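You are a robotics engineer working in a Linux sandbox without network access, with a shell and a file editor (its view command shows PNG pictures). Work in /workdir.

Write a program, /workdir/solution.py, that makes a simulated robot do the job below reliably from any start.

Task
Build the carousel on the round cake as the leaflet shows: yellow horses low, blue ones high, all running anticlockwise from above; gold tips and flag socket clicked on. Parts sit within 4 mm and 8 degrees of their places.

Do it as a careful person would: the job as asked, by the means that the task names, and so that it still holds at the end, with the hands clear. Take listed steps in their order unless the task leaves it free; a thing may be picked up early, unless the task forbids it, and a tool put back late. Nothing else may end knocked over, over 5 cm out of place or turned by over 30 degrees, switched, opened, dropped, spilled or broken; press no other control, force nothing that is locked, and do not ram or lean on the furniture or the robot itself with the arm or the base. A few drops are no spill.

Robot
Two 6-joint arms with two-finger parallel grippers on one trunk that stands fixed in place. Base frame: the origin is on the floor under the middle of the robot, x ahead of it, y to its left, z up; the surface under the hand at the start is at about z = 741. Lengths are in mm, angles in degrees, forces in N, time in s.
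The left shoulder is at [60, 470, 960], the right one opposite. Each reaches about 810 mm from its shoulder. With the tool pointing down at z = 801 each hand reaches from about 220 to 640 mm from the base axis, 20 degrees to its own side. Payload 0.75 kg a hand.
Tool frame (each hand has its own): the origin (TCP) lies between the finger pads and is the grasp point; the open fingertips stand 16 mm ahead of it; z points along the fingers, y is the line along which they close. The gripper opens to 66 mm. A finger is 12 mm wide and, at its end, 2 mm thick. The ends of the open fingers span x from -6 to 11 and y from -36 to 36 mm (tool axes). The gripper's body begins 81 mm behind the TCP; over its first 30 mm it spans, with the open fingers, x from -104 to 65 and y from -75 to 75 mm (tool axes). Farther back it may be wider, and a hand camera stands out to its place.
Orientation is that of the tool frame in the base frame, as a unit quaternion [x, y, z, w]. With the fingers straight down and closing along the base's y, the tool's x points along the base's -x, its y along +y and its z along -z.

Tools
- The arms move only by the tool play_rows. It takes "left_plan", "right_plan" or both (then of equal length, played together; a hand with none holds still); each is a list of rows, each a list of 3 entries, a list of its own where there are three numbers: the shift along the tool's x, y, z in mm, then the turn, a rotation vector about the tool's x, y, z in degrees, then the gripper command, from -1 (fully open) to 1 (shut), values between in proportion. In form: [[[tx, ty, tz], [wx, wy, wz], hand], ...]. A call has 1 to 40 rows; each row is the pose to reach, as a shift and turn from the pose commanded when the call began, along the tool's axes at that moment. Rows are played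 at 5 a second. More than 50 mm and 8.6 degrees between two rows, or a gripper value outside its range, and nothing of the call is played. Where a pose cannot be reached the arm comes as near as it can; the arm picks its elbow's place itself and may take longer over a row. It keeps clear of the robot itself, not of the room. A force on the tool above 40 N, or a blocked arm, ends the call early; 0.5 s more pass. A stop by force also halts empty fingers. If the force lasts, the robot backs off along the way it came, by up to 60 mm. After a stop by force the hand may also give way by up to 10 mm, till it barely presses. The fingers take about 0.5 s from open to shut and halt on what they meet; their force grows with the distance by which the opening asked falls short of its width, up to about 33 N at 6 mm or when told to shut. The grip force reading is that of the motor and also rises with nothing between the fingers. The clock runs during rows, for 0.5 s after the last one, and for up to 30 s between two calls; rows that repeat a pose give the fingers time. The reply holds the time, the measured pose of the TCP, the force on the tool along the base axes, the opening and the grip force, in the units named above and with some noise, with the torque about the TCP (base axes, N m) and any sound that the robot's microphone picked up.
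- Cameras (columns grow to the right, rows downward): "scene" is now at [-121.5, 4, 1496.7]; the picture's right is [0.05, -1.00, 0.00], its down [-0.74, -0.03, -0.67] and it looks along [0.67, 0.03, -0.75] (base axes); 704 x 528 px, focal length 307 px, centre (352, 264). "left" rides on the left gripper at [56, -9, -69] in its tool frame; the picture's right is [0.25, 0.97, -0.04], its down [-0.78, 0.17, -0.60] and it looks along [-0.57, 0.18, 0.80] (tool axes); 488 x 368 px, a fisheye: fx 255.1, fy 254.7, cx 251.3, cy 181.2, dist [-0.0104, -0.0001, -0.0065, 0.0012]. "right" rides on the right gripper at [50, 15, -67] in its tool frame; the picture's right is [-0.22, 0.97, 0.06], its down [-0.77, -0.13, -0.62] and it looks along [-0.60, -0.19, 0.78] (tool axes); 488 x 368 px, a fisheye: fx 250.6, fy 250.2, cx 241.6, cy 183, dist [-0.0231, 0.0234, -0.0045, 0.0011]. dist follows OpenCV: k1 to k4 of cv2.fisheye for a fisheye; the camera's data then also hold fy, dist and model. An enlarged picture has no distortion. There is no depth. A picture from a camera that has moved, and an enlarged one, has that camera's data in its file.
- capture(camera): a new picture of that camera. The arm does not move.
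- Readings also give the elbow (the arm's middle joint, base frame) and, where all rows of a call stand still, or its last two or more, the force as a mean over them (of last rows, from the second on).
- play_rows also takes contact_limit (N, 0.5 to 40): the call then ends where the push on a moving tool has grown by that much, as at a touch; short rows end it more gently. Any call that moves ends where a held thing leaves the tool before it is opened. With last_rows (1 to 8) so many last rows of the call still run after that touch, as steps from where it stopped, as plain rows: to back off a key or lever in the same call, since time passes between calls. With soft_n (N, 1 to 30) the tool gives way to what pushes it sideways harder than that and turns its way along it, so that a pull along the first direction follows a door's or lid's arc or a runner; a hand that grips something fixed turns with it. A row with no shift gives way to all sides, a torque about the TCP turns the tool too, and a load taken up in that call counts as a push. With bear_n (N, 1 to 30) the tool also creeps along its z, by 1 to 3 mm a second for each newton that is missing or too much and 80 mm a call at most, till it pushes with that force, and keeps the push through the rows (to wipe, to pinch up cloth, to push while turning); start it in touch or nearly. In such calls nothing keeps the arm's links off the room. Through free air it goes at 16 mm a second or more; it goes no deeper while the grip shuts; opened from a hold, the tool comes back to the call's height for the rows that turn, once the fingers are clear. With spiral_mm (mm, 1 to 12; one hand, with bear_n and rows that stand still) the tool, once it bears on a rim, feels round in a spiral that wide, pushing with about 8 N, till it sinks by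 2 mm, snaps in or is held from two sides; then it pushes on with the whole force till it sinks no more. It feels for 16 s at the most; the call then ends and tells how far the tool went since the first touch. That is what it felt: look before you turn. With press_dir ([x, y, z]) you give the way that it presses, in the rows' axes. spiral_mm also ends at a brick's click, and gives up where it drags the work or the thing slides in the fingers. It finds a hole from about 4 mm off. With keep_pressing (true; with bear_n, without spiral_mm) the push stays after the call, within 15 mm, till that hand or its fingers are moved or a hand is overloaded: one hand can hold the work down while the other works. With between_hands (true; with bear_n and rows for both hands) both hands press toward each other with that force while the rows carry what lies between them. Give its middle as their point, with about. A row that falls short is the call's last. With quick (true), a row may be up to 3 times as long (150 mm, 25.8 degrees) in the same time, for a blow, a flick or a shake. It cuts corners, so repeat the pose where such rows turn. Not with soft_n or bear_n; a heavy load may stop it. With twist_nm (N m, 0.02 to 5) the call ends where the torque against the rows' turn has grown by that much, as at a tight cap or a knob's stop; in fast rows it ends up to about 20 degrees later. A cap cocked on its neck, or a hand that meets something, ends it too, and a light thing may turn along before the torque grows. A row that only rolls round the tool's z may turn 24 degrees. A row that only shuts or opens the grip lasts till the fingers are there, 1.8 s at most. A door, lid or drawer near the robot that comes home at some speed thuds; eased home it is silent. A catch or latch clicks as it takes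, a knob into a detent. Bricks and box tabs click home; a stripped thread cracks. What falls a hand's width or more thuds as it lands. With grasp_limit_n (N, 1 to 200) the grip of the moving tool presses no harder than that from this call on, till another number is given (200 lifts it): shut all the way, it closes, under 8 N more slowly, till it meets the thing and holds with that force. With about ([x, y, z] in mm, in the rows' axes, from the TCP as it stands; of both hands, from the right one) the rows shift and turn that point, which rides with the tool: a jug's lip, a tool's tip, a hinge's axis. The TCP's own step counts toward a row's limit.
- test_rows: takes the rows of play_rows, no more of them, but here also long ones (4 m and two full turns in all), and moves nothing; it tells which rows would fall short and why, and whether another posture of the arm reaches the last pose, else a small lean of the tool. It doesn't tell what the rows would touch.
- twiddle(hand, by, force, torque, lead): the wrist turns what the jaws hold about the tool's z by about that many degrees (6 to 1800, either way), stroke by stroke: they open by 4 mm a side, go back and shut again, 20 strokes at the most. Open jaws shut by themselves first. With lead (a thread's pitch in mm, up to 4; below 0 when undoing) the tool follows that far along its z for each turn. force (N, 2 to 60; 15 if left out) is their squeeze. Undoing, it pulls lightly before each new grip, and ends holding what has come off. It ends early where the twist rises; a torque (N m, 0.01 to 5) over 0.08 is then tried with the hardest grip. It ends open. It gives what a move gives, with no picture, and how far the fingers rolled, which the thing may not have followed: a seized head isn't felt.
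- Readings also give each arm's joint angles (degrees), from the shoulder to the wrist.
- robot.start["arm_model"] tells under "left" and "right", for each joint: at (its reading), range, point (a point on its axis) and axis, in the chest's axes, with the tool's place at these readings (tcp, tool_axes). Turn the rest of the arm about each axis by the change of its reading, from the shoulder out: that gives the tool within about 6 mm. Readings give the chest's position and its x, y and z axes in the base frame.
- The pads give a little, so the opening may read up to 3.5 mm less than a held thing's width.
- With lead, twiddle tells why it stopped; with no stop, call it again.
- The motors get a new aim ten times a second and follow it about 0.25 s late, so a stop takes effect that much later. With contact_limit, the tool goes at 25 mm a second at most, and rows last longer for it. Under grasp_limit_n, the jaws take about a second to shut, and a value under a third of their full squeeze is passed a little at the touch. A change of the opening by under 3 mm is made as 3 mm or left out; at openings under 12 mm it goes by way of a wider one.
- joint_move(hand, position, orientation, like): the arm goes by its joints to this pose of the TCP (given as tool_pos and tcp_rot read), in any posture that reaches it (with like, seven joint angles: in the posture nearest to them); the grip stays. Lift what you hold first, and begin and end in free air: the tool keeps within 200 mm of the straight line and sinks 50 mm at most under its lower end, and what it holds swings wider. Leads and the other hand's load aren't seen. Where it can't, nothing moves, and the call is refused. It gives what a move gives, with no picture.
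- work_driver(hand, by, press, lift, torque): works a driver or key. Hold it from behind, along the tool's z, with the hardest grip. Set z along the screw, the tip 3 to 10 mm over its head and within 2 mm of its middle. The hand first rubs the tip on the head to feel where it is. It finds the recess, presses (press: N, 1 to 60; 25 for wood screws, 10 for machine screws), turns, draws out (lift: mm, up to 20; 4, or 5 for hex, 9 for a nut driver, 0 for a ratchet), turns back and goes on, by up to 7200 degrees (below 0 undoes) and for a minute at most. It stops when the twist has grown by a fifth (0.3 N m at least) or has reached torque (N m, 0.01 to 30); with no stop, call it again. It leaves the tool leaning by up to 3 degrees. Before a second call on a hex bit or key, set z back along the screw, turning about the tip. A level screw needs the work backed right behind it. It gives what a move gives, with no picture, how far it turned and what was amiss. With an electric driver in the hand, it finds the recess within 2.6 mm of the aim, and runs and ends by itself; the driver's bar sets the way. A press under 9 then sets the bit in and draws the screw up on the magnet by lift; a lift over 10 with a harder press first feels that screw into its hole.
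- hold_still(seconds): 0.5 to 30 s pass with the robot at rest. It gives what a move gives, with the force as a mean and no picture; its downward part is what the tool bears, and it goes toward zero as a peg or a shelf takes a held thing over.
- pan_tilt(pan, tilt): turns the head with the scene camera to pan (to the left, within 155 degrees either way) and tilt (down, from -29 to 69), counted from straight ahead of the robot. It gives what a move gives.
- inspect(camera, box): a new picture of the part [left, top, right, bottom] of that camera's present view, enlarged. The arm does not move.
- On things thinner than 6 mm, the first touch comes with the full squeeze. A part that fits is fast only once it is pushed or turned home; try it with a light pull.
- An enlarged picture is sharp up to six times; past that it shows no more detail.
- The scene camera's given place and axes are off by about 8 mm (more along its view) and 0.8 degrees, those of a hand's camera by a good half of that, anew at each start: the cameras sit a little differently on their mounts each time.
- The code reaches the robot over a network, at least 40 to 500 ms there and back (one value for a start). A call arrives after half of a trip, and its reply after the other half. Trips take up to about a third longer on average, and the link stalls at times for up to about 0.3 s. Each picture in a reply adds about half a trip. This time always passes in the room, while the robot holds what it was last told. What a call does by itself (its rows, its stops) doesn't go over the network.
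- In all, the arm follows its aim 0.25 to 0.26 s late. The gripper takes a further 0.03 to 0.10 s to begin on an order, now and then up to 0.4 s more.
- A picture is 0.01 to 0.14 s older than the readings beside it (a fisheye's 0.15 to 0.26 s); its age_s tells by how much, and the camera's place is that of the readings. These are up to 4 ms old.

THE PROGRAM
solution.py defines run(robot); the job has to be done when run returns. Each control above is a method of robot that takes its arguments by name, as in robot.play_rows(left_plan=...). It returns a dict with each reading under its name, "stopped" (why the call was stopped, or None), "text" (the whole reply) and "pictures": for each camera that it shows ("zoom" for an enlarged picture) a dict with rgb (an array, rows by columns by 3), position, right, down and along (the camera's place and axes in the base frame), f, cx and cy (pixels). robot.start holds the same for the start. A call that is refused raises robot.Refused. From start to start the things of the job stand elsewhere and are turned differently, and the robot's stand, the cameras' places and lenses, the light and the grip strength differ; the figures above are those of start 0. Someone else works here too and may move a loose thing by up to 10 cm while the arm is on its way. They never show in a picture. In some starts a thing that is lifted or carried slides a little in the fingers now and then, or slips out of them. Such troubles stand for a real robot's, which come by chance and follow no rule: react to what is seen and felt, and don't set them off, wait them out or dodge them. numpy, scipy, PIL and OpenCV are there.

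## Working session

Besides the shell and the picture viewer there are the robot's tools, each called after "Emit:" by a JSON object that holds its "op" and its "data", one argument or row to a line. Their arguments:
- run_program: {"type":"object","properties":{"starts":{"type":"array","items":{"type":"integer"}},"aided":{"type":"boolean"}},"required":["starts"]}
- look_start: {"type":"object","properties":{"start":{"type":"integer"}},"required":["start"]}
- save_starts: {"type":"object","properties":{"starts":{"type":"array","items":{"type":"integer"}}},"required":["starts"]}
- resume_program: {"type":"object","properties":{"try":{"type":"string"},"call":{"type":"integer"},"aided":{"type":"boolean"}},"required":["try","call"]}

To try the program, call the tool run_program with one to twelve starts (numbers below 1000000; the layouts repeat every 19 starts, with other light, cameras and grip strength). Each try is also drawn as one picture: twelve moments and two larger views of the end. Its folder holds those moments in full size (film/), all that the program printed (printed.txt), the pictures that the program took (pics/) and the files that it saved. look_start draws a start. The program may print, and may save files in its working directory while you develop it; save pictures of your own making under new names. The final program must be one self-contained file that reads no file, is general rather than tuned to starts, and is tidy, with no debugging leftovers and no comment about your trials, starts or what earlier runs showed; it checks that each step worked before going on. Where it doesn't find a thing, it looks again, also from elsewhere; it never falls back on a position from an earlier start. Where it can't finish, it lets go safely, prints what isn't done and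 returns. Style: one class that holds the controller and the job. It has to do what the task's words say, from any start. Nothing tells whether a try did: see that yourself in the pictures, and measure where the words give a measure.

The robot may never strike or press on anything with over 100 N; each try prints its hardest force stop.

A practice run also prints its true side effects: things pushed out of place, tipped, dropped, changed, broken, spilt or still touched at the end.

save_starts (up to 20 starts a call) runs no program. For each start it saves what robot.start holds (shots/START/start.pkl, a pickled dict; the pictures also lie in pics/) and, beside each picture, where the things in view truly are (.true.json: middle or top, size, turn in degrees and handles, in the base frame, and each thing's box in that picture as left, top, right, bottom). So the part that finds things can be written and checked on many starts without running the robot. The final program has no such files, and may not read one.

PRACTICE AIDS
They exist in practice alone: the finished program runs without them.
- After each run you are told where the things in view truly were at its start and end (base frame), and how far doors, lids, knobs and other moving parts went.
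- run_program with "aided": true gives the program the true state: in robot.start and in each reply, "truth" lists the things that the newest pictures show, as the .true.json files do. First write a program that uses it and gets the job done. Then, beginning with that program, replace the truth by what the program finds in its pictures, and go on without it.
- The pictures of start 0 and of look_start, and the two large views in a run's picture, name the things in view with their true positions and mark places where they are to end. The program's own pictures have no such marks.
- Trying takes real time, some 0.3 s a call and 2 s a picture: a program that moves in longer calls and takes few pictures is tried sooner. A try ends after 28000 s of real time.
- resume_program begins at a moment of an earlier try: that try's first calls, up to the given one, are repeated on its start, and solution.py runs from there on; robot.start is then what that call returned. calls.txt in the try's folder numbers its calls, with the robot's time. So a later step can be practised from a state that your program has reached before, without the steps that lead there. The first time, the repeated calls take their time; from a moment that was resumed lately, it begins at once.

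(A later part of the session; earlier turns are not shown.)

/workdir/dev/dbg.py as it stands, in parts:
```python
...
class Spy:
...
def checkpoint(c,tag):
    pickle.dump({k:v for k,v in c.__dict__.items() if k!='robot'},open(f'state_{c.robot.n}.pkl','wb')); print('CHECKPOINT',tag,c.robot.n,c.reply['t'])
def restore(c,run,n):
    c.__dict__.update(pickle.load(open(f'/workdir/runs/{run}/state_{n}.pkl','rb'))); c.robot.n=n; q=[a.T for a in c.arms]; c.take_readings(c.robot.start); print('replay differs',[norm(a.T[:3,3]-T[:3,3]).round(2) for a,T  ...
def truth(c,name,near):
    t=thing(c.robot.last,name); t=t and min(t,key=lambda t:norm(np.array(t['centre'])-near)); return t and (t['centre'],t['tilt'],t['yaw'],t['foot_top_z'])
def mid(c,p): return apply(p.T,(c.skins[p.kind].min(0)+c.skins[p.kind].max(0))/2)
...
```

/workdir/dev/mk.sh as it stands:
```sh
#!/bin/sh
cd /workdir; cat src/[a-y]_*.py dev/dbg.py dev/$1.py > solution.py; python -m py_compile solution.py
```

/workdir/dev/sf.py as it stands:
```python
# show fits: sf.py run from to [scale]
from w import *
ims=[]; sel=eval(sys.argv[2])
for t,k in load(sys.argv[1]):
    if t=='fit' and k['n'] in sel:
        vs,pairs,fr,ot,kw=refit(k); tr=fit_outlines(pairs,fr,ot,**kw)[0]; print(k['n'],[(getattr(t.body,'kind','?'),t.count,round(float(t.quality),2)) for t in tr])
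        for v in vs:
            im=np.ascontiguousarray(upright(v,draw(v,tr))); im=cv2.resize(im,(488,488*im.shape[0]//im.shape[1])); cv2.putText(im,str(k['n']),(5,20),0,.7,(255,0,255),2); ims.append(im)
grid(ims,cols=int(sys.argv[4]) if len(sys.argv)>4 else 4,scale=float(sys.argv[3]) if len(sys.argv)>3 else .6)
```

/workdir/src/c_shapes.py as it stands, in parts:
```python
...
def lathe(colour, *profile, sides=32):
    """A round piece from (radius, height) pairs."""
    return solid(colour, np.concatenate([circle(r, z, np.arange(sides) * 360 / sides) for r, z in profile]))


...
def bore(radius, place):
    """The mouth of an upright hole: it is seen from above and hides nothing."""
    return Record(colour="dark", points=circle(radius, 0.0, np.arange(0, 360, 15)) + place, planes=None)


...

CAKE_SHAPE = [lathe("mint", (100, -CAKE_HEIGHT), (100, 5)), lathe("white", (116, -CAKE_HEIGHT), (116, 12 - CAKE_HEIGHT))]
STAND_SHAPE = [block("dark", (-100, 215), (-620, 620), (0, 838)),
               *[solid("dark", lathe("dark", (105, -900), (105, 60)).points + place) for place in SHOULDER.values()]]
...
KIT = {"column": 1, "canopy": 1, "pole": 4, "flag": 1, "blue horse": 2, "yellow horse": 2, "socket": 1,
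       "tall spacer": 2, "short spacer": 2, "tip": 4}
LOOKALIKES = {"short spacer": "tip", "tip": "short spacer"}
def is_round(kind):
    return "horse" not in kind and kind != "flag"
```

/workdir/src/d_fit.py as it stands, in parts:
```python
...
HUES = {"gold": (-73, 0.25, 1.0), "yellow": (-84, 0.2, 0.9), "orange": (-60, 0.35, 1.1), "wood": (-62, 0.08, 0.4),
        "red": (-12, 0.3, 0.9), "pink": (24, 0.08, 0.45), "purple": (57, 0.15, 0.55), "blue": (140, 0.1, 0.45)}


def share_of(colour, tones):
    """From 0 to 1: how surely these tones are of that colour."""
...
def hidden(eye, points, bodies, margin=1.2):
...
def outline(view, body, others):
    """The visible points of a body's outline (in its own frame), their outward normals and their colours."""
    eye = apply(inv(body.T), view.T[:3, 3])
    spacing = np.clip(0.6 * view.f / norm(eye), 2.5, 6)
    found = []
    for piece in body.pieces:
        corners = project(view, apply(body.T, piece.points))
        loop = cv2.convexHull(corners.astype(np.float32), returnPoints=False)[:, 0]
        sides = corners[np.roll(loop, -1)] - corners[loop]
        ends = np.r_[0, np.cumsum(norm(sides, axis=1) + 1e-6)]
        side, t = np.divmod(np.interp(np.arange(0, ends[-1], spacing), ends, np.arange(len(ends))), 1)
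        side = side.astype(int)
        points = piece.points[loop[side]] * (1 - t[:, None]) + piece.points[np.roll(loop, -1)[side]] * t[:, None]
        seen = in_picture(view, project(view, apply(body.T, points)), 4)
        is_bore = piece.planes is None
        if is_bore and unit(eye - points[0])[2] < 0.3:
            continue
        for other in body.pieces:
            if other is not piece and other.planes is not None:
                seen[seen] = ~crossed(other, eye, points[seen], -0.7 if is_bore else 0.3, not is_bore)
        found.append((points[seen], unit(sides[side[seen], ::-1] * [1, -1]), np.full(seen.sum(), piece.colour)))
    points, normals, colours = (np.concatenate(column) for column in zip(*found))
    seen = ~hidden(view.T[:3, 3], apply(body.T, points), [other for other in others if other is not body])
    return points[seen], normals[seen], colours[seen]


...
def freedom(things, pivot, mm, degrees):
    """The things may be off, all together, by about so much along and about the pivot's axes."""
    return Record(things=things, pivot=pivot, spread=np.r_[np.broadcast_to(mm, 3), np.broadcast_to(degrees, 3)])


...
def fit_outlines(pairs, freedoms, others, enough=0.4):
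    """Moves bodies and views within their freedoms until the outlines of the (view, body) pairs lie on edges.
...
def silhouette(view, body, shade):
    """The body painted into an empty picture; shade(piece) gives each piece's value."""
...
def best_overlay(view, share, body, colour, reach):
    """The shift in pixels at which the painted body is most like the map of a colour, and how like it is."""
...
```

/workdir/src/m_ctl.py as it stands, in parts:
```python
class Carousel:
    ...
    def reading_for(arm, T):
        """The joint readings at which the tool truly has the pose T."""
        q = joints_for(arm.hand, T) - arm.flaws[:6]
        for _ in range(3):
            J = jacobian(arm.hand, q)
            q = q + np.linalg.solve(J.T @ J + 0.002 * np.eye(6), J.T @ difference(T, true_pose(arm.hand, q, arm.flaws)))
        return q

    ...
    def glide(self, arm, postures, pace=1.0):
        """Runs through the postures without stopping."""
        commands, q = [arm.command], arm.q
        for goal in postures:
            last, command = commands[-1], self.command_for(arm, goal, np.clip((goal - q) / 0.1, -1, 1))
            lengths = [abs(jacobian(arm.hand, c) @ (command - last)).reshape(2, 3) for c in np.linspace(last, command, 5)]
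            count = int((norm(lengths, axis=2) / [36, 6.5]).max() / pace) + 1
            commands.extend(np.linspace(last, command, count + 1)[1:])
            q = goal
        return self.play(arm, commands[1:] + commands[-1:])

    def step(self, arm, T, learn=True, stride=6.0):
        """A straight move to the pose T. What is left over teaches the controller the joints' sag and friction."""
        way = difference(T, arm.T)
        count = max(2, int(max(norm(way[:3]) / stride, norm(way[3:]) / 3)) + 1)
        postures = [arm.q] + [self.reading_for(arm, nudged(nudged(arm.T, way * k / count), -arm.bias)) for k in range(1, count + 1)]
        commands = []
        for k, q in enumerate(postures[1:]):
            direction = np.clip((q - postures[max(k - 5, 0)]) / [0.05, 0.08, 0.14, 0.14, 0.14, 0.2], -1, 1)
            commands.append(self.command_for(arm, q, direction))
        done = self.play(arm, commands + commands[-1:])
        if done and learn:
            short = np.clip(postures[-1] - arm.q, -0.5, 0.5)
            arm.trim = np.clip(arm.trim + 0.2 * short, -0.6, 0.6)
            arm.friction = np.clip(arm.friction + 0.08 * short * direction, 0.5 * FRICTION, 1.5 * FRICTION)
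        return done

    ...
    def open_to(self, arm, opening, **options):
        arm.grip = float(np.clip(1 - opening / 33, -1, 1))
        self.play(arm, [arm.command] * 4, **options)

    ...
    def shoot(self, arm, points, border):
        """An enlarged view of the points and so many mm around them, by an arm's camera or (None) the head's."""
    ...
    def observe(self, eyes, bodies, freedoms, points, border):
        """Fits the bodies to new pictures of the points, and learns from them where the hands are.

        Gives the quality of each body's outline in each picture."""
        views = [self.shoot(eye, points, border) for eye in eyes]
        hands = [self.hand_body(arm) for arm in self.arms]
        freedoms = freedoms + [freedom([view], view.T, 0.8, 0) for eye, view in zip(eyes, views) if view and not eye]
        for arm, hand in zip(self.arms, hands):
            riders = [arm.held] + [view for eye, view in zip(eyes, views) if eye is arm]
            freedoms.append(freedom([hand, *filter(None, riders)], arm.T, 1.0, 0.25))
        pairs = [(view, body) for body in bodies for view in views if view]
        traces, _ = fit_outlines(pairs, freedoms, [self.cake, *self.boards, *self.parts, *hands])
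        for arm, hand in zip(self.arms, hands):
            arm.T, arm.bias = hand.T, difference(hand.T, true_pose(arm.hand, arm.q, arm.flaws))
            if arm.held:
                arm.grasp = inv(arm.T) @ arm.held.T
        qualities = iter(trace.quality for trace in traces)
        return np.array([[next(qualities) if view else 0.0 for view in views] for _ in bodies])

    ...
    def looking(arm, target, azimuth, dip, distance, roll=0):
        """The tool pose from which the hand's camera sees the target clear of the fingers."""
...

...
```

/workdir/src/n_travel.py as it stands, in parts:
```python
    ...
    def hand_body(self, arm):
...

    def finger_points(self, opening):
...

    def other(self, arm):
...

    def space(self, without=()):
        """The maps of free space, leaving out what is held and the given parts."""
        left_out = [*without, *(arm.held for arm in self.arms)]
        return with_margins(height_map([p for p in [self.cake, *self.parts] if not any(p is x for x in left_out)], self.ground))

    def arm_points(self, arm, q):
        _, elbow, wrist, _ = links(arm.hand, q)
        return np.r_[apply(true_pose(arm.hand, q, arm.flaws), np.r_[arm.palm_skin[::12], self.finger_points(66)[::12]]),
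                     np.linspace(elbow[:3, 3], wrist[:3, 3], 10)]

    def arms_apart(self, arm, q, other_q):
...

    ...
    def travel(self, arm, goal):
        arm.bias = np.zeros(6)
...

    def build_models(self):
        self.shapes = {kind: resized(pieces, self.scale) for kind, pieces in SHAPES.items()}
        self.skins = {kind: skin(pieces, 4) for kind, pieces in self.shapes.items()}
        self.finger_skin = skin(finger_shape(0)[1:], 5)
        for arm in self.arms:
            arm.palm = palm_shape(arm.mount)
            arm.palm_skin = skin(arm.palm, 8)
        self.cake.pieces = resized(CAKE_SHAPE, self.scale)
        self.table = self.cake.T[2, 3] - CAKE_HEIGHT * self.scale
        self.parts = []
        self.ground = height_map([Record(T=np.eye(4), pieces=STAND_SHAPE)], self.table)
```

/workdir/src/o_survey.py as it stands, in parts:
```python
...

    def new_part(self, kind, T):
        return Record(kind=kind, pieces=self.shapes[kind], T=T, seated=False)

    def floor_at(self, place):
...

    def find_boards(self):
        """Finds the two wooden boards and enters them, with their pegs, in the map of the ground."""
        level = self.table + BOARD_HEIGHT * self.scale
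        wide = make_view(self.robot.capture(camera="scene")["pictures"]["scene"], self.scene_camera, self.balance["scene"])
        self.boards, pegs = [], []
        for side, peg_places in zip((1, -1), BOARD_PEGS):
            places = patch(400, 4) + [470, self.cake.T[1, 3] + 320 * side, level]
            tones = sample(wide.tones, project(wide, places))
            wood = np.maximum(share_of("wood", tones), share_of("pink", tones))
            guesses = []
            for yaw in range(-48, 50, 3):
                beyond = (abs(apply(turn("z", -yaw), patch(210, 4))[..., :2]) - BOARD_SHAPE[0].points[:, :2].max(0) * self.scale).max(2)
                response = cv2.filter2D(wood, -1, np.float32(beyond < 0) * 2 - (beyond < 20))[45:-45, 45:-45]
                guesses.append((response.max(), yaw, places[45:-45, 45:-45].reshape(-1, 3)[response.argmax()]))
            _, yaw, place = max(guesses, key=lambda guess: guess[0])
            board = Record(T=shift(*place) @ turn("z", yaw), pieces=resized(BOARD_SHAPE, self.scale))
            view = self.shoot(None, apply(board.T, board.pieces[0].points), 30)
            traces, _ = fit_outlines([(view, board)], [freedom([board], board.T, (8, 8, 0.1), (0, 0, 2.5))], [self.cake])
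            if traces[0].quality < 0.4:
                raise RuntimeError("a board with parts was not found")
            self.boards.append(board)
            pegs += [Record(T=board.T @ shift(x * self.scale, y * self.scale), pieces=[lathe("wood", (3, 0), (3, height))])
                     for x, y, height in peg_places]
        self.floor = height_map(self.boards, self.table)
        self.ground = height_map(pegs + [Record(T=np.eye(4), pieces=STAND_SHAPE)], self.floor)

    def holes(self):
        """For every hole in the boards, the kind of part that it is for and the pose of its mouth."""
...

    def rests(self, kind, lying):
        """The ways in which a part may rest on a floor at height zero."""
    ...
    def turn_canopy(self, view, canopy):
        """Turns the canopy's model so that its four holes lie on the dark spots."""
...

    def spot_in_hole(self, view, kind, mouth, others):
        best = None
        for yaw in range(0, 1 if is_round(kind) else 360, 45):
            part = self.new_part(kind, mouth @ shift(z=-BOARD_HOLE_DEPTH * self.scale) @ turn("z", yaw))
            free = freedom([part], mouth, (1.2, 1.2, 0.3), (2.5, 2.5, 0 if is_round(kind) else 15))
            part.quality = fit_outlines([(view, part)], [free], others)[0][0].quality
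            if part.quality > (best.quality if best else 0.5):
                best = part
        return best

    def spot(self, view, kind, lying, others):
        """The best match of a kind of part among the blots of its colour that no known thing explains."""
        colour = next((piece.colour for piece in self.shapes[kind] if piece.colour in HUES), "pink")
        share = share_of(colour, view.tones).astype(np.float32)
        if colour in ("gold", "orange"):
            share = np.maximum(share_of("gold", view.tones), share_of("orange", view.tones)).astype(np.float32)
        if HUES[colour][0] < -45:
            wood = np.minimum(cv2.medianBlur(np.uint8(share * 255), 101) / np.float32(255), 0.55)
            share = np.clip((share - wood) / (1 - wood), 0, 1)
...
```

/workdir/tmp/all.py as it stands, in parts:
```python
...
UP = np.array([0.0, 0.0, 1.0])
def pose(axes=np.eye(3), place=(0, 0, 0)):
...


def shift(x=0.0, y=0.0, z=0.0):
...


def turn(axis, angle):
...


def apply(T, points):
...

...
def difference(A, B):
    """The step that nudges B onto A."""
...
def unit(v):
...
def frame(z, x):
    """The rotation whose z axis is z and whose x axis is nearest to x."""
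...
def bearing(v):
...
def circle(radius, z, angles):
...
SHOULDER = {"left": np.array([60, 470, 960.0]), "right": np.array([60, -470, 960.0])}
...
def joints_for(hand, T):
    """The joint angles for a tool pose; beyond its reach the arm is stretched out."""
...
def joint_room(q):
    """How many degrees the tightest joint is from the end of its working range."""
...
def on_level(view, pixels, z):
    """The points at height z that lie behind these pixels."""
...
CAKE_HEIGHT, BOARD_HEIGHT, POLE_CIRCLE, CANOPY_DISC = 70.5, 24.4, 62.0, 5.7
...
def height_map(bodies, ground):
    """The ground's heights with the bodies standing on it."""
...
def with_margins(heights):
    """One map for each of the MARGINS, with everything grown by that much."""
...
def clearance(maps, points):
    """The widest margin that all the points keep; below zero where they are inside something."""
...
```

```bash
cd /workdir; python - <<'E'
s=open('src/o_survey.py').read()
a=s.index("    def spot(self")
s=s[:a]+'''    def guesses(self, view, kind, lying):
        """Rough poses for a kind of part, one for each blot of its colour that no known thing explains."""
        colour = next((piece.colour for piece in self.shapes[kind] if piece.colour in HUES), "pink")
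        share = np.float32(np.max([share_of(c, view.tones) for c in {colour, NEIGHBOUR_HUES.get(colour, colour)}], 0))
        if HUES[colour][0] < -45:
            wood = np.minimum(cv2.medianBlur(np.uint8(share * 255), 101) / np.float32(255), 0.55)
            share = np.clip((share - wood) / (1 - wood), 0, 1)
        for known in self.parts:
            share *= 1 - cv2.dilate(silhouette(view, known, lambda piece: 1), np.ones((3, 3), np.uint8))
        _, _, stats, centres = cv2.connectedComponentsWithStats(np.uint8(cv2.blur(share, (5, 5)) > 0.4))
        for (*_, width, height, area), centre in sorted(zip(stats[1:], centres[1:]), key=lambda blot: -blot[0][4])[:8]:
            if area < 40:
                break
            floor = self.floor_at(on_level(view, centre, self.boards[0].T[2, 3] + 10))
            options = []
            for rest in self.rests(kind, lying):
                offset = apply(rest, self.middles[kind])
                part = self.new_part(kind, shift(*on_level(view, centre, floor + offset[2]) - offset) @ rest)
                part.likeness, moved = best_overlay(view, share, part, colour, int(max(width, height) / 2) + 4)
                part.T = shift(*on_level(view, centre + moved, floor + offset[2]) - offset) @ rest
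                options.append(part)
            part = max(options, key=lambda option: option.likeness)
            if part.likeness > 0.4:
                if kind in LOOKALIKES:
                    hue = np.median(bearing(view.tones[silhouette(view, part, lambda piece: 1) > 0].T))
                    part.likeness -= 0.06 * np.clip((HUES[colour][0] - hue) * (1 if colour == "orange" else -1), 0, 15)
                yield part

    def spot(self, views, kind, lying, wanted):
        """Enters the best guesses whose outlines are borne out, as many as are wanted."""
        guesses = [(part, view) for view in views for part in self.guesses(view, kind, lying)]
        for part, view in sorted(guesses, key=lambda guess: -guess[0].likeness)[:wanted + 3]:
            for _ in range(1 + (kind == "canopy")):
                if kind == "canopy":
                    self.turn_canopy(view, part)
                part.quality = fit_outlines([(view, part)], [self.looseness(part)], [self.cake, *self.parts])[0][0].quality
            if wanted and part.quality > 0.55 and all(norm(self.middle(part) - self.middle(known)) > 8 for known in self.parts):
                self.parts.append(part)
                wanted -= 1

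    def survey(self):
        """Finds all loose parts anew: on the boards, and those still missing all over the table, also lying down."""
        self.parts = [part for part in self.parts if part.seated or any(part is arm.held for arm in self.arms)]

        def missing(kind):
            return KIT[kind] - sum(part.kind == kind for part in self.parts)

        def search(views, lying):
            for kind in KIT:
                if missing(kind) and kind not in (("canopy",) if lying else ("pole", "column", "flag")):
                    self.spot(views, kind, lying, missing(kind))

        views = [self.shoot(None, apply(board.T, np.r_[board.pieces[0].points, [(110, 0, 130)]]), 20) for board in self.boards]
        for kind, mouth in self.holes():
            part = missing(kind) and self.spot_in_hole(views[kind != "pole"], kind, mouth)
            if part:
                self.parts.append(part)
        search(views, False)
'''
s=s.replace('''    def new_part(self, kind, T):
        return Record(kind=kind, pieces=self.shapes[kind], T=T, seated=False)
''','''    def new_part(self, kind, T, mouth=None):
        """A loose part; mouth is that of the hole which it stands in."""
        return Record(kind=kind, pieces=self.shapes[kind], T=T, mouth=mouth, seated=False)

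    def middle(self, part):
        return apply(part.T, self.middles[part.kind])

    def looseness(self, part):
        """How a loose part may be off: it leans in its hole, or it is shifted on its floor."""
        upright = abs(part.T[2, 2]) > 0.9
        yaw = 1 if part.kind == "canopy" else 0 if upright and is_round(part.kind) else 15 if part.kind == "flag" else 5
        if part.mouth is not None:
            return freedom([part], part.mouth, (1.2, 1.2, 0.4), (2.5, 2.5, yaw))
        return freedom([part], shift(*self.middle(part)), (1.5, 1.5, 0.2), (0, 0, yaw))
''')
s=s.replace("def spot_in_hole(self, view, kind, mouth, others)","def spot_in_hole(self, view, kind, mouth)")
s=s.replace('''turn("z", yaw))
            free = freedom([part], mouth, (1.2, 1.2, 0.3), (2.5, 2.5, 0 if is_round(kind) else 15))
            part.quality = fit_outlines([(view, part)], [free], others)[0][0].quality
            if part.quality > (best.quality if best else 0.5):''','''turn("z", yaw), mouth)
            part.quality = fit_outlines([(view, part)], [self.looseness(part)], self.boards + self.parts)[0][0].quality
            if part.quality > (best.quality if best else 0.55):''')
s=s.replace("self.boards, pegs = [], []","self.boards, self.pegs = [], []").replace("            pegs += [Record","            self.pegs += [Record").replace("                     for x, y, height in peg_places]","                          for x, y, height in peg_places]")
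s=s.replace("height_map(pegs + [Record(T=np.eye(4), pieces=STAND_SHAPE)], self.floor)","height_map([Record(T=np.eye(4), pieces=STAND_SHAPE), self.cake], self.floor)").replace("(3, 0), (3, height)","(2.3, 0), (2.3, height)")
open('src/o_survey.py','w').write(s)

s=open('src/d_fit.py').read()
s=s.replace('"blue": (140, 0.1, 0.45)}\n','"blue": (140, 0.1, 0.45)}\nNEIGHBOUR_HUES = {"gold": "orange", "orange": "gold"}\n')
open('src/d_fit.py','w').write(s)

s=open('src/c_shapes.py').read()
s=s.replace('''CAKE_SHAPE = [lathe("mint", (100, -CAKE_HEIGHT), (100, 5)), lathe("white", (116, -CAKE_HEIGHT), (116, 12 - CAKE_HEIGHT))]''','''CAKE_SHAPE = [lathe("mint", (100, -CAKE_HEIGHT), (100, -1.5)), lathe("white", (116, -CAKE_HEIGHT), (116, 12 - CAKE_HEIGHT))]''')
open('src/c_shapes.py','w').write(s)

s=open('src/m_ctl.py').read()
s=s.replace("commands[1:] + commands[-1:])","commands[1:] + 2 * commands[-1:])").replace("commands + commands[-1:])","commands + 2 * commands[-1:])").replace("[self.cake, *self.boards, *self.parts, *hands]","[self.cake, *self.boards, *self.pegs, *self.parts, *hands]")
open('src/m_ctl.py','w').write(s)

s=open('src/n_travel.py').read()
a=s.index("    def space("); b=s.index("    def arm_points")
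s=s[:a]+'''    def space(self, without=(), for_fingers=False):
        """The maps of free space, leaving out what is held and the given parts. Fingers may come close to the ground."""
        left_out = [*without, *(arm.held for arm in self.arms)]
        things = [thing for thing in self.parts + self.pegs if not any(thing is other for other in left_out)]
        if for_fingers:
            return np.maximum(with_margins(height_map(things, 0)), self.ground[..., None])
        return with_margins(height_map(things, self.ground))

'''+s[b:]
s=s.replace("        self.finger_skin =","        self.middles = {kind: (points.min(0) + points.max(0)) / 2 for kind, points in self.skins.items()}\n        self.finger_skin =")
s=s.replace("        self.ground = height_map([Record(T=np.eye(4), pieces=STAND_SHAPE)], self.table)\n","")
open('src/n_travel.py','w').write(s)
E
cat > src/f_holds.py <<'E'


# ---------------------------------------------------------------- how the parts are held, and where they go

PAD = shift(2.5, 0, 9)
TILTS = (-30, -15, 0, 15, 25, 32, 38, 44, 50, 56, 64)
HORSE_HOLDS = [(x, z, 12.3, (0, 180)) for x, z in ((0, 22), (-10, 21), (12, 24))]
# Where the pads take a part: x, height, its width there, and the azimuths from which the fingers may come.
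HOLDS = {"column": [(0, 108, 27, [0])], "pole": [(0, 112, 5.7, [0]), (0, 128, 5.7, [0])],
         "short spacer": [(0, 11, 16.2, [0])], "tall spacer": [(0, 25, 16.2, [0])],
         "yellow horse": HORSE_HOLDS, "blue horse": HORSE_HOLDS, "canopy": [(0, 37, 26.6, range(0, 360, 10))],
         "tip": [(0, 11, 15.1, [0])], "socket": [(0, 26, 17, [0])], "flag": [(0, 45, 4.5, (0, 180))]}
COLUMN_DEPTH, POLE_DEPTH, CANOPY_LEVEL, FLAG_DEPTH = 34.5, 38.0, 90.5, 13.0


def holds_of(kind, scale):
    """All ways to hold a part, each with the tool's pose in the part's frame."""
    return [Record(T=shift(x * scale, 0, z * scale) @ turn("z", azimuth) @ turn("y", 180 - tilt) @ inv(PAD),
                   width=width * scale, tilt=tilt, cost=0.3 * rank + ((tilt - 40) / 25) ** 2)
            for rank, (x, z, width, azimuths) in enumerate(HOLDS[kind]) for azimuth in azimuths for tilt in TILTS]


def alike_poses(kind, T):
    """The poses in which a part looks the same as in T."""
    return [T @ turn("z", yaw) for yaw in range(0, 360, 180 if kind == "canopy" else 10 if is_round(kind) else 360)]
E
cat > src/p_plan.py <<'E'

    # ------------------------------------------------------------ planning

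    def height(self, kind):
        return 2 * self.middles[kind][2]

    def list_seats(self):
        """The places of all parts in the leaflet's order; each rests on or in the guide."""
        def seat(kind, guide, T, z, entry):
            return Record(kind=kind, guide=guide, T=T @ shift(z=z), entry=entry - z, part=None)

        def hole(T, radius):
            return Record(part=Record(T=T, pieces=[bore(radius * self.scale, (0, 0, 0))]))

        centre = self.cake.T
        spots = [centre @ turn("z", 90 * k) @ shift(POLE_CIRCLE * self.scale) @ turn("z", 90) for k in range(4)]
        spots.sort(key=lambda T: -norm(T[:3, 3] - SHOULDER["left"]))
        pole_top = self.height("pole") - POLE_DEPTH * self.scale
        pin_top = self.height("column") - COLUMN_DEPTH * self.scale
        level = CANOPY_LEVEL * self.scale
        column = seat("column", hole(centre, 7.95), centre, -COLUMN_DEPTH * self.scale, 0)
        poles = [seat("pole", hole(T, 3.15), T, -POLE_DEPTH * self.scale, 0) for T in spots]
        spacers = [seat("tall spacer" if k in (0, 3) else "short spacer", poles[k], spots[k], 0, pole_top) for k in range(4)]
        horses = [seat("blue horse" if k in (0, 3) else "yellow horse", poles[k], spots[k], self.height(spacers[k].kind), pole_top)
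                  for k in (1, 2, 0, 3)]
        to_blue = pose(spots[0][:3, :3], centre[:3, 3]) @ turn("z", -90)
        canopy = seat("canopy", column, to_blue, level, pin_top)
        tips = [seat("tip", pole, T, level + CANOPY_DISC * self.scale, pole_top) for pole, T in zip(poles, spots)]
        socket = seat("socket", column, centre, level + self.height("canopy"), pin_top)
        top = level + self.height("canopy") + self.height("socket")
        self.seats = [column, *poles, *spacers, *horses, canopy, *tips, socket, seat("flag", socket, to_blue, top - FLAG_DEPTH * self.scale, top)]

    def ease(self, arm, T, hold, site):
        """The cost of having the open hand at the pose T: the less room, the more."""
        room = joint_room(joints_for(arm.hand, T))
        if room < 0:
            return np.inf
        palm = clearance(site.palm_maps, apply(T, arm.palm_skin))
        if palm < 4.5:
            return np.inf
        fingers = clearance(site.finger_maps, apply(T, np.r_[self.finger_points(hold.width), self.finger_points(hold.width + 10)]))
        if fingers < 1.5 or joint_room(joints_for(arm.hand, shift(z=site.rise) @ T)) < 0:
            return np.inf
        return 5 / fingers + 12 / palm + 10 / (room + 3)

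    def site(self, poses, rise, touched, absent=(), drops=(0,)):
        """A place where a hand takes or leaves a part, in any of the poses, coming down from so far above."""
        return Record(poses=poses, rise=rise, drops=drops, palm_maps=self.space(absent), finger_maps=self.space([*touched, *absent], True))

    def site_of_part(self, part):
        return self.site(alike_poses(part.kind, part.T), 40, [part])

    def site_of_seat(self, seat, part):
        poses = alike_poses(seat.kind, seat.T) + [seat.T @ turn("z", 180)] * (seat.kind == "flag")
        threaded = seat.kind.split()[-1] in ("spacer", "horse")
        return self.site(poses, seat.entry + 15, [seat.guide.part], [part], np.arange(0, seat.entry - 12, 6) if threaded else (0,))

    def best_reach(self, arm, hold, site):
        """The cheapest of a site's poses for this hold: its cost, the pose, and how far above it the hand has to stop."""
        best = Record(cost=np.inf)
        for T in site.poses:
            if self.ease(arm, shift(z=site.drops[-1]) @ T @ hold.T, hold, site) < best.cost:
                for drop in site.drops:
                    if drop / 10 > best.cost:
                        break
                    cost = self.ease(arm, shift(z=drop) @ T @ hold.T, hold, site) + drop / 10
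                    if cost < best.cost:
                        best = Record(cost=cost, T=T, drop=drop)
        return best

    def reaches(self, kind, site):
        """For each arm and each hold, the best way to reach a part at the site."""
        return [self.best_reach(arm, hold, site) for arm in self.arms for hold in self.holds[kind]]

    def best_move(self, kind, takes, leaves):
        """The cheapest arm and hold that serve both ends of a move."""
        moves = [Record(arm=arm, hold=hold, take=take, leave=leave, cost=hold.cost + take.cost + leave.cost)
                 for (arm, hold), take, leave in zip(product(self.arms, self.holds[kind]), takes, leaves)]
        return min(moves, key=lambda move: move.cost)

    def lookout(self, arm, target, radius, tool_poses=()):
        """The posture from which a hand sees round the target best, past the other hand at these poses."""
        worker, maps = self.other(arm), self.space()
        worker_postures = [joints_for(worker.hand, T) for T in tool_poses]
        blockers = [part for part in self.parts if part is not worker.held and norm((part.T[:3, 3] - target)[:2]) > 12]
        blockers += [Record(T=T, pieces=self.hand_body(worker).pieces) for T in tool_poses[:1]]
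        points = target + np.concatenate([circle(radius, z, range(0, 360, 60)) for z in (-4, 2, 8)])
        options = []
        for swing, dip, distance in product(range(-60, 61, 15), (14, 24, 34, 44), (160, 200, 250, 310)):
            azimuth = bearing(target - SHOULDER[arm.hand]) + swing
            T = self.looking(arm, target, azimuth, dip, distance)
            q = joints_for(arm.hand, T)
            if joint_room(q) > 2:
                cost = abs(swing) / 150 + abs(dip - 24) / 40 + distance / 150
                cost += sum(4 * np.cos(np.radians(azimuth - bearing(target - (W @ worker.mount)[:3, 3]))) ** 4 for W in tool_poses[:1])
                options.append(Record(cost=cost, T=T, q=q))
        best = Record(cost=np.inf, q=None)
        for option in sorted(options, key=lambda option: option.cost):
            if (option.cost < best.cost and clearance(maps, apply(option.T, np.r_[arm.palm_skin, self.finger_points(66)])) > 10
                    and all(self.arms_apart(arm, option.q, q) for q in worker_postures)):
                option.cost += 8 * hidden((option.T @ arm.mount)[:3, 3], points, blockers).mean()
                best = min(best, option, key=lambda choice: choice.cost)
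        return best.q
E
cat > src/q_work.py <<'E'

    # ------------------------------------------------------------ taking and fitting a part

    def settle(self, arm, T, tolerance=1.2):
        for _ in range(4):
            self.step(arm, T)
            if norm(difference(T, arm.T)[:3] * [1, 1, 0.8]) < tolerance:
                break

    def in_hand(self, arm, slack=1.0):
        """How the held part may be off between the pads."""
        return freedom([arm.held], arm.T @ PAD, np.array([1.2, 0.4, 1.2]) * slack, np.array([1.2, 2.5, 1.2]) * slack)

    def look_at_part(self, arm, part):
        points = apply(part.T, self.skins[part.kind])
        return self.observe([arm], [part], [self.looseness(part)], points, 8)[0, 0] > 0.5

    def take(self, part, move):
        """Picks the part up and sees how it sits in the hand."""
        arm, hold = move.arm, move.hold
        part.T = move.take.T
        if not self.travel(arm, self.reading_for(arm, shift(z=40) @ part.T @ hold.T)) or not self.look_at_part(arm, part):
            return False
        self.open_to(arm, hold.width + 10)
        self.step(arm, shift(z=25) @ part.T @ hold.T)
        self.step(arm, shift(z=6) @ part.T @ hold.T)
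        if not self.look_at_part(arm, part):
            return False
        self.settle(arm, part.T @ hold.T)
        self.open_to(arm, 0)
        arm.held, arm.grasp = part, inv(arm.T) @ part.T
        arm.grasp[1, 3] -= (arm.grasp @ hold.T @ PAD)[1, 3]
        self.step(arm, shift(z=40) @ arm.T, learn=False)
        return self.observe([arm], [part], [self.in_hand(arm)], apply(part.T, self.skins[part.kind]), 8)[0, 0] > 0.5

    def mouth(self, seat):
        """The point where the part first meets its guide."""
        guide = seat.guide.part
        return apply(guide.T, UP * max(piece.points[:, 2].max() for piece in guide.pieces))

    def look_at_joint(self, arm, seat, eyes):
        """Measures the held part and its guide. Gives the part's foot as seen from the guide's mouth."""
        part, guide = arm.held, seat.guide.part
        lean = 1.0 if seat.entry > 50 or seat.kind == "tip" else 0.2
        sway = freedom([guide], shift(*guide.T[:2, 3], self.cake.T[2, 3]), 0.4, (lean, lean, 0))
        points = np.r_[[self.mouth(seat) - 10 * UP], apply(part.T, self.skins[part.kind][self.skins[part.kind][:, 2] < 55])]
        self.qualities = self.observe(eyes, [part, guide], [self.in_hand(arm), sway], points, 10)
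        return part.T[:3, 3] - self.mouth(seat)

    def carry_to(self, arm, T, **options):
        return self.step(arm, T @ inv(arm.grasp), **options)
E
sed -i 's/^        self.finger_skin = /        self.holds = {kind: holds_of(kind, self.scale) for kind in KIT}\n&/' src/n_travel.py
cat > dev/x6.py <<'E'
def trial(c,seat,over=3):
    t0=time.process_time()
    best=None; leaves=c.reaches(seat.kind,c.site_of_seat(seat,None))
    for p in c.parts:
        if p.kind==seat.kind and not p.seated:
            m=c.best_move(p.kind,c.reaches(p.kind,c.site_of_part(p)),leaves)
            if best is None or m.cost<best[0].cost: best=(m,p)
    m,p=best; arm=m.arm; eye=c.other(arm)
    print('==',seat.kind,arm.hand,'cost %.1f'%m.cost,'tilt',m.hold.tilt,'drop',getattr(m.leave,'drop',None),'cpu %.1f'%(time.process_time()-t0),c.robot.n)
    if m.cost==np.inf: return
    c.open_to(arm,50)
    ok=c.take(p,m); print(' take',ok,arm.opening,difference(arm.grasp@m.hold.T@PAD,PAD))
    up=pose(m.leave.T[:3,:3]); at=lambda g:shift(*c.mouth(seat)+g*UP)@up
    q=c.lookout(eye,c.mouth(seat),8,[T@inv(arm.grasp) for T in(at(4),at(30),shift(z=m.leave.drop)@m.leave.T)])
    r1=c.travel(arm,c.reading_for(arm,at(16)@inv(arm.grasp))); c.open_to(eye,66); r2=c.travel(eye,q)
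    eyes=[arm,eye]+[None]*(seat.kind in('pole','column'))
    for i in range(6):
        e=c.look_at_joint(arm,seat,eyes); print('  al',c.robot.n,e,lean(p.T),c.qualities.ravel())
        if norm(e[:2])<.8 and e[2]<5: break
        c.carry_to(arm,at(3))
    c.carry_to(arm,at(-7),learn=False,stride=3)
    e=c.look_at_joint(arm,seat,eyes); print('  in',c.robot.n,e,lean(p.T),c.qualities.ravel())
    goal=shift(z=m.leave.drop-over)@m.leave.T
    c.carry_to(arm,goal,learn=False,stride=4); print('  lag',p.T[:3,3]-goal[:3,3],c.reply[arm.hand+'_contact_force'])
    arm.held=None; p.seated=True; seat.part=p; p.T=m.leave.T
    c.open_to(arm,m.hold.width+10); c.step(arm,shift(z=max(seat.entry-m.leave.drop,30)+10)@arm.T,stride=10)
    ql=c.observe([arm,eye],[p],[freedom([p],shift(*p.T[:2,3],max(p.T[2,3],c.cake.T[2,3])),(.6,.6,2.5),(1.5,1.5,0 if is_round(p.kind) else 8))],apply(p.T,c.skins[p.kind]),10)
    print('  end',c.robot.n,difference(p.T,m.leave.T),ql.ravel(),truth(c,p.kind.split()[-1],mid(c,p)))
def experiment(c):
    restore(c,'015_start27',69); c.build_models(); c.find_boards(); c.survey(); c.list_seats(); Spy.log=1; print(len(c.parts),truth(c,'cake',0))
    for s in c.seats[:5]: trial(c,s)
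    checkpoint(c,'poles')
E
dev/mk.sh x6
```

```text
(no output)
```

Emit:
{"op": "resume_program", "data": {
  "try": "015_start27",
  "call": 69,
  "aided": true
}}

```text
start 27: the program ran to its end; ended at 141 s after 23 calls; force stops 0; side effects: carousel column is still touched; picture: runs/019_start27/film.png
truly, at the start (base frame, mm): round mint cake middle [510.0, -9.0, 769.0], turned 178.0 degrees; striped column middle [361.0, -254.0, 825.0], turned 87.0 degrees; carousel pole middle [671.0, 396.0, 807.0], turned -99.0 degrees; short spacer middle [569.0, 346.0, 762.0], turned 170.0 degrees; sugar horse middle [466.0, 395.0, 777.0], turned -94.0 degrees; carousel pole middle [663.0, 337.0, 807.0], turned -72.0 degrees; tall spacer middle [580.0, 402.0, 771.0], turned 155.0 degrees; sugar horse middle [509.0, 391.0, 777.0], turned 79.0 degrees; carousel pole middle [654.0, 282.0, 807.0], turned -65.0 degrees; short spacer middle [594.0, 288.0, 762.0], turned -141.0 degrees; sugar horse middle [491.0, 269.0, 777.0], turned 119.0 degrees; carousel pole middle [639.0, 228.0, 807.0], turned -90.0 degrees; tall spacer middle [566.0, 263.0, 771.0], turned -178.0 degrees; sugar horse middle [437.0, 288.0, 777.0], turned -84.0 degrees; carousel canopy middle [471.0, -336.0, 776.0], turned -79.0 degrees; sugar flag middle [345.0, -417.0, 762.0], turned -83.0 degrees
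truly, at the end (base frame, mm): round mint cake middle [510.0, -9.0, 769.0], turned 178.0 degrees; striped column middle [508.0, -8.0, 910.0], turned 156.0 degrees; carousel pole middle [671.0, 396.0, 807.0], turned -99.0 degrees; short spacer middle [569.0, 346.0, 762.0], turned 170.0 degrees; sugar horse middle [466.0, 395.0, 777.0], turned -94.0 degrees; carousel pole middle [663.0, 337.0, 807.0], turned -72.0 degrees; tall spacer middle [580.0, 402.0, 771.0], turned 155.0 degrees; sugar horse middle [509.0, 391.0, 777.0], turned 79.0 degrees; short spacer middle [594.0, 288.0, 762.0], turned -141.0 degrees; sugar horse middle [491.0, 269.0, 777.0], turned 119.0 degrees; carousel pole middle [639.0, 228.0, 807.0], turned -90.0 degrees; tall spacer middle [566.0, 263.0, 771.0], turned -178.0 degrees; sugar horse middle [437.0, 288.0, 777.0], turned -84.0 degrees; carousel canopy middle [471.0, -336.0, 776.0], turned -79.0 degrees; sugar flag middle [345.0, -417.0, 762.0], turned -83.0 degrees; pole tip middle [299.0, -254.0, 763.0], turned -129.0 degrees
replay differs [np.float64(0.18), np.float64(0.13)]
20 ([510.0, -9.0, 769.0], 0, 178.0, [730.0, 807.0])
== column right cost 3.1 tilt 38 drop 0 cpu 0.5 74
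 take True 24.8 [ 1.15 -0.36 -1.21 -0.31 -1.45  0.58]
Traceback (most recent call last):
  File "solution.py", line 1306, in run
    experiment(c)
    ~~~~~~~~~~^^^
  File "solution.py", line 1360, in experiment
    for s in c.seats[:5]: trial(c,s)
                          ~~~~~^^^^^
  File "solution.py", line 1347, in trial
    e=c.look_at_joint(arm,seat,eyes); print('  al',c.robot.n,e,lean(p.T),c.qualities.ravel())
  File "solution.py", line 1279, in look_at_joint
    self.qualities = self.observe(eyes, [part, guide], [self.in_hand(arm), sway], points, 10)
                     ~~~~~~~~~~~~^^^^^^^^^^^^^^^^^^^^^^^^^^^^^^^^^^^^^^^^^^^^^^^^^^^^^^^^^^^^
  File "solution.py", line 799, in observe
    traces, _ = fit_outlines(pairs, freedoms, [self.cake, *self.boards, *self.pegs, *self.parts, *hands])
                ~~~~~~~~~~~~^^^^^^^^^^^^^^^^^^^^^^^^^^^^^^^^^^^^^^^^^^^^^^^^^^^^^^^^^^^^^^^^^^^^^^^^^^^^^
  File "solution.py", line 1321, in fit_outlines
    return _fo(pairs,freedoms,others,**k)
  File "solution.py", line 542, in fit_outlines
    traces = [trace_outline(view, body, others, freedoms, search) for view, body in pairs]
              ~~~~~~~~~~~~~^^^^^^^^^^^^^^^^^^^^^^^^^^^^^^^^^^^^^^
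  File "solution.py", line 507, in trace_outline
    points, normals, colours = outline(view, body, others)
                               ~~~~~~~^^^^^^^^^^^^^^^^^^^^
  File "solution.py", line 441, in outline
    points, normals, colours = (np.concatenate(column) for column in zip(*found))
    ^^^^^^^^^^^^^^^^^^^^^^^^
ValueError: not enough values to unpack (expected 3, got 0)
```

```bash
cd /workdir; python - <<'E'
s=open('src/d_fit.py').read()
s=s.replace('''        if is_bore and unit(eye - points[0])[2] < 0.3:
            continue
''','''        if is_bore:
            seen &= unit(eye - points)[:, 2] > 0.2
''')
open('src/d_fit.py','w').write(s)
E
dev/mk.sh x6
```

```text
(no output)
```

Emit:
{"op": "resume_program", "data": {
  "try": "015_start27",
  "call": 69,
  "aided": true
}}

```text
start 27: the program ran to its end; ended at 375 s after 197 calls; force stops 0; side effects: the hand isn't clear of carousel pole; picture: runs/020_start27/film.png
truly, at the start (base frame, mm): round mint cake middle [510.0, -9.0, 769.0], turned 178.0 degrees; striped column middle [361.0, -254.0, 825.0], turned 87.0 degrees; carousel pole middle [671.0, 396.0, 807.0], turned -99.0 degrees; short spacer middle [569.0, 346.0, 762.0], turned 170.0 degrees; sugar horse middle [466.0, 395.0, 777.0], turned -94.0 degrees; carousel pole middle [663.0, 337.0, 807.0], turned -72.0 degrees; tall spacer middle [580.0, 402.0, 771.0], turned 155.0 degrees; sugar horse middle [509.0, 391.0, 777.0], turned 79.0 degrees; carousel pole middle [654.0, 282.0, 807.0], turned -65.0 degrees; short spacer middle [594.0, 288.0, 762.0], turned -141.0 degrees; sugar horse middle [491.0, 269.0, 777.0], turned 119.0 degrees; carousel pole middle [639.0, 228.0, 807.0], turned -90.0 degrees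; tall spacer middle [566.0, 263.0, 771.0], turned -178.0 degrees; sugar horse middle [437.0, 288.0, 777.0], turned -84.0 degrees; carousel canopy middle [471.0, -336.0, 776.0], turned -79.0 degrees; sugar flag middle [345.0, -417.0, 762.0], turned -83.0 degrees
truly, at the end (base frame, mm): round mint cake middle [510.0, -9.0, 769.0], turned 178.0 degrees; striped column middle [511.0, -9.0, 857.0], turned 155.0 degrees; carousel pole middle [553.0, -55.0, 839.0], turned -105.0 degrees; short spacer middle [569.0, 346.0, 762.0], turned 170.0 degrees; sugar horse middle [466.0, 395.0, 777.0], turned -94.0 degrees; carousel pole middle [557.0, 31.0, 839.0], turned -70.0 degrees; tall spacer middle [580.0, 402.0, 771.0], turned 155.0 degrees; sugar horse middle [509.0, 391.0, 777.0], turned 79.0 degrees; carousel pole middle [465.0, -51.0, 839.0], turned -77.0 degrees; short spacer middle [594.0, 288.0, 762.0], turned -141.0 degrees; sugar horse middle [491.0, 269.0, 777.0], turned 119.0 degrees; carousel pole middle [469.0, 35.0, 839.0], turned -180.0 degrees; tall spacer middle [566.0, 263.0, 771.0], turned -178.0 degrees; sugar horse middle [437.0, 288.0, 777.0], turned -84.0 degrees; carousel canopy middle [471.0, -336.0, 776.0], turned -79.0 degrees; sugar flag middle [345.0, -417.0, 762.0], turned -83.0 degrees
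5 108
 take True 4.5 [-0.11 -0.17  0.44 -0.33 -0.98  0.18]
  al 127 [-1.72 -2.48 20.71] [ 1.29 -0.88] [0.99 0.87 0.96 0.   1.   1.  ]
  al 131 [-0.83  1.08 -1.71] [ 0.36 -0.36] [0.93 0.88 0.89 0.   0.   0.  ]
  al 135 [ 0.48 -0.04 -1.36] [-0.19 -0.08] [0.96 0.85 0.88 0.   0.   0.  ]
  in 139 [ 0.46 -0.44 -3.83] [0.14 0.2 ] [0.96 0.84 0.89 0.   0.   0.  ]
  lag [ 2.46 -1.89  6.54] [-3.0, 6.1, 4.3]
  end 144 [-0.54  0.69  0.67  1.2   1.17 -0.  ] [0.93 0.99] ([553.0, -55.0, 839.0], 2, -106.0, [768.0, 910.0])
== pole left cost 3.3 tilt 38 drop 0 cpu 1.2 144
 take True 4.5 [ 1.94  0.61 -0.22  0.22 -0.81 -0.14]
  al 163 [-0.9  -2.94 17.82] [-0.49  0.19] [0.58 0.98 0.93 0.   1.   1.  ]
  al 167 [ 0.78 -1.54  4.36] [-0.4   0.04] [0.44 0.92 0.89 0.   1.   1.  ]
  al 171 [-0.37 -0.72  4.12] [-0.04  0.03] [0.46 0.94 0.86 0.   1.   0.  ]
  al 175 [-0.04 -0.32  4.2 ] [-0.    0.01] [0.46 0.93 0.87 0.   1.   0.  ]
  in 179 [ 0.36  0.12 -7.2 ] [ 0.03 -0.03] [0.45 0.85 0.91 0.   0.   0.  ]
  lag [ 3.54 -3.21  8.11] [1.2, -2.8, 10.9]
  end 184 [-0.78  0.54  0.84  1.    1.27 -0.  ] [0.79 0.98] ([556.0, 32.0, 839.0], 2, -70.0, [768.0, 910.0])
== pole left cost 3.3 tilt 38 drop 0 cpu 1.1 184
 take True 4.0 [-0.37  0.13 -1.21  0.16 -0.37 -0.08]
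  al 202 [ 0.25 -0.56 17.59] [ 0.44 -0.13] [0.46 0.75 0.91 0.   1.   1.  ]
  al 206 [-0.7   1.09  2.96] [-0.42  0.12] [0.45 0.76 0.86 0.   0.96 0.  ]
  al 210 [ 0.78 -1.39  5.1 ] [0.01 0.23] [0.39 0.79 0.85 0.   1.   1.  ]
  al 214 [ 0.67 -1.33  5.05] [-0.08  0.09] [0.4  0.79 0.84 0.   1.   1.  ]
  al 218 [-0.29  0.88  0.31] [-0.12 -0.21] [0.39 0.76 0.86 0.   0.93 0.  ]
  al 222 [ 0.96 -0.59  3.5 ] [-0.06  0.12] [0.37 0.81 0.85 0.   1.   0.  ]
  in 227 [-0.49  0.19 -6.74] [ 0.6  -0.18] [0.22 0.85 0.87 0.   0.   0.  ]
  lag [ 1.57 -2.54  5.63] [2.5, -3.1, 2.1]
  end 232 [-0.12  0.81  0.87  1.27  0.23 -0.  ] [0.83 0.93] ([465.0, -52.0, 839.0], 1, -77.0, [768.0, 910.0])
== pole left cost 3.2 tilt 38 drop 0 cpu 0.8 232
 take True 4.5 [ 0.07 -0.3   0.53 -0.08  0.6  -0.16]
  al 249 [-0.72  0.23 16.97] [ 0.07 -1.03] [0.48 0.78 0.85 0.   1.   1.  ]
  al 253 [-1.49 -2.15  4.23] [0.14 0.26] [0.41 0.81 0.86 0.   0.97 0.  ]
  al 257 [-0.48  0.51  3.35] [-0.02 -0.21] [0.43 0.79 0.8  0.   0.98 0.  ]
  in 261 [-0.27  0.07 -7.23] [ 0.16 -0.24] [0.34 0.83 0.84 0.   0.   0.  ]
  lag [ 0.94 -3.55  7.16] [-1.3, 2.6, 10.9]
  end 266 [-0.55  0.91  0.39  1.58  0.71  0.  ] [0.78 0.89] ([469.0, 35.0, 839.0], 1, -180.0, [768.0, 910.0])
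CHECKPOINT poles 266 375.0
```

```bash
cd /workdir; head -12 runs/020_start27/printed.txt | cut -c1-200; cd dev; python sf.py 020_start27 "[97,98,99,100,127,131,139,163,175,179]" .55 6
```

```text
replay differs [np.float64(0.18), np.float64(0.13)]
20 ([510.0, -9.0, 769.0], 0, 178.0, [730.0, 807.0])
== column right cost 3.1 tilt 38 drop 0 cpu 0.5 74
 take True 24.8 [ 0.88 -0.04 -0.72  0.4  -1.04 -0.33]
  al 91 [ 1.37  4.23 20.81] [-1.19 -1.21] [0.87 0.84 0.99 0.   0.73 1.  ]
  al 95 [2.49 1.39 7.74] [-0.38 -0.34] [0.87 0.89 0.99 0.   0.72 0.92]
  al 99 [-0.53 -0.47  1.83] [0.51 0.08] [0.91 0.9  0.98 0.   0.   0.  ]
  in 103 [ 2.04  1.12 -1.26] [0.14 0.07] [0.91 0.89 0.99 0.   0.   0.  ]
  lag [1.82 1.1  4.04] [1.4, 1.2, 4.1]
  end 108 [ 0.18 -0.18 -0.08  0.18 -0.1  -0.  ] [0.88 0.86] ([510.0, -9.0, 857.0], 0, 155.0, [768.0, 946.0])
== pole left cost 6.3 tilt 44 drop 0 cpu 1.5 108
 take True 4.5 [-0.11 -0.17  0.44 -0.33 -0.98  0.18]
99 [('column', 356, 0.91), ('column', 272, 0.9), ('column', 126, 0.98), ('?', 0, 0.0), ('?', 1, 0.0), ('?', 4, 0.0)]
127 [('pole', 300, 0.99), ('pole', 237, 0.87), ('pole', 126, 0.96), ('?', 0, 0.0), ('?', 23, 1.0), ('?', 14, 1.0)]
131 [('pole', 300, 0.93), ('pole', 222, 0.88), ('pole', 102, 0.89), ('?', 0, 0.0), ('?', 8, 0.0), ('?', 1, 0.0)]
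139 [('pole', 298, 0.96), ('pole', 215, 0.84), ('pole', 95, 0.89), ('?', 0, 0.0), ('?', 0, 0.0), ('?', 0, 0.0)]
163 [('pole', 323, 0.58), ('pole', 245, 0.98), ('pole', 128, 0.93), ('?', 0, 0.0), ('?', 26, 1.0), ('?', 14, 1.0)]
175 [('pole', 324, 0.46), ('pole', 244, 0.93), ('pole', 125, 0.87), ('?', 0, 0.0), ('?', 26, 1.0), ('?', 10, 0.0)]
179 [('pole', 325, 0.45), ('pole', 212, 0.85), ('pole', 110, 0.91), ('?', 0, 0.0), ('?', 0, 0.0), ('?', 0, 0.0)]
```

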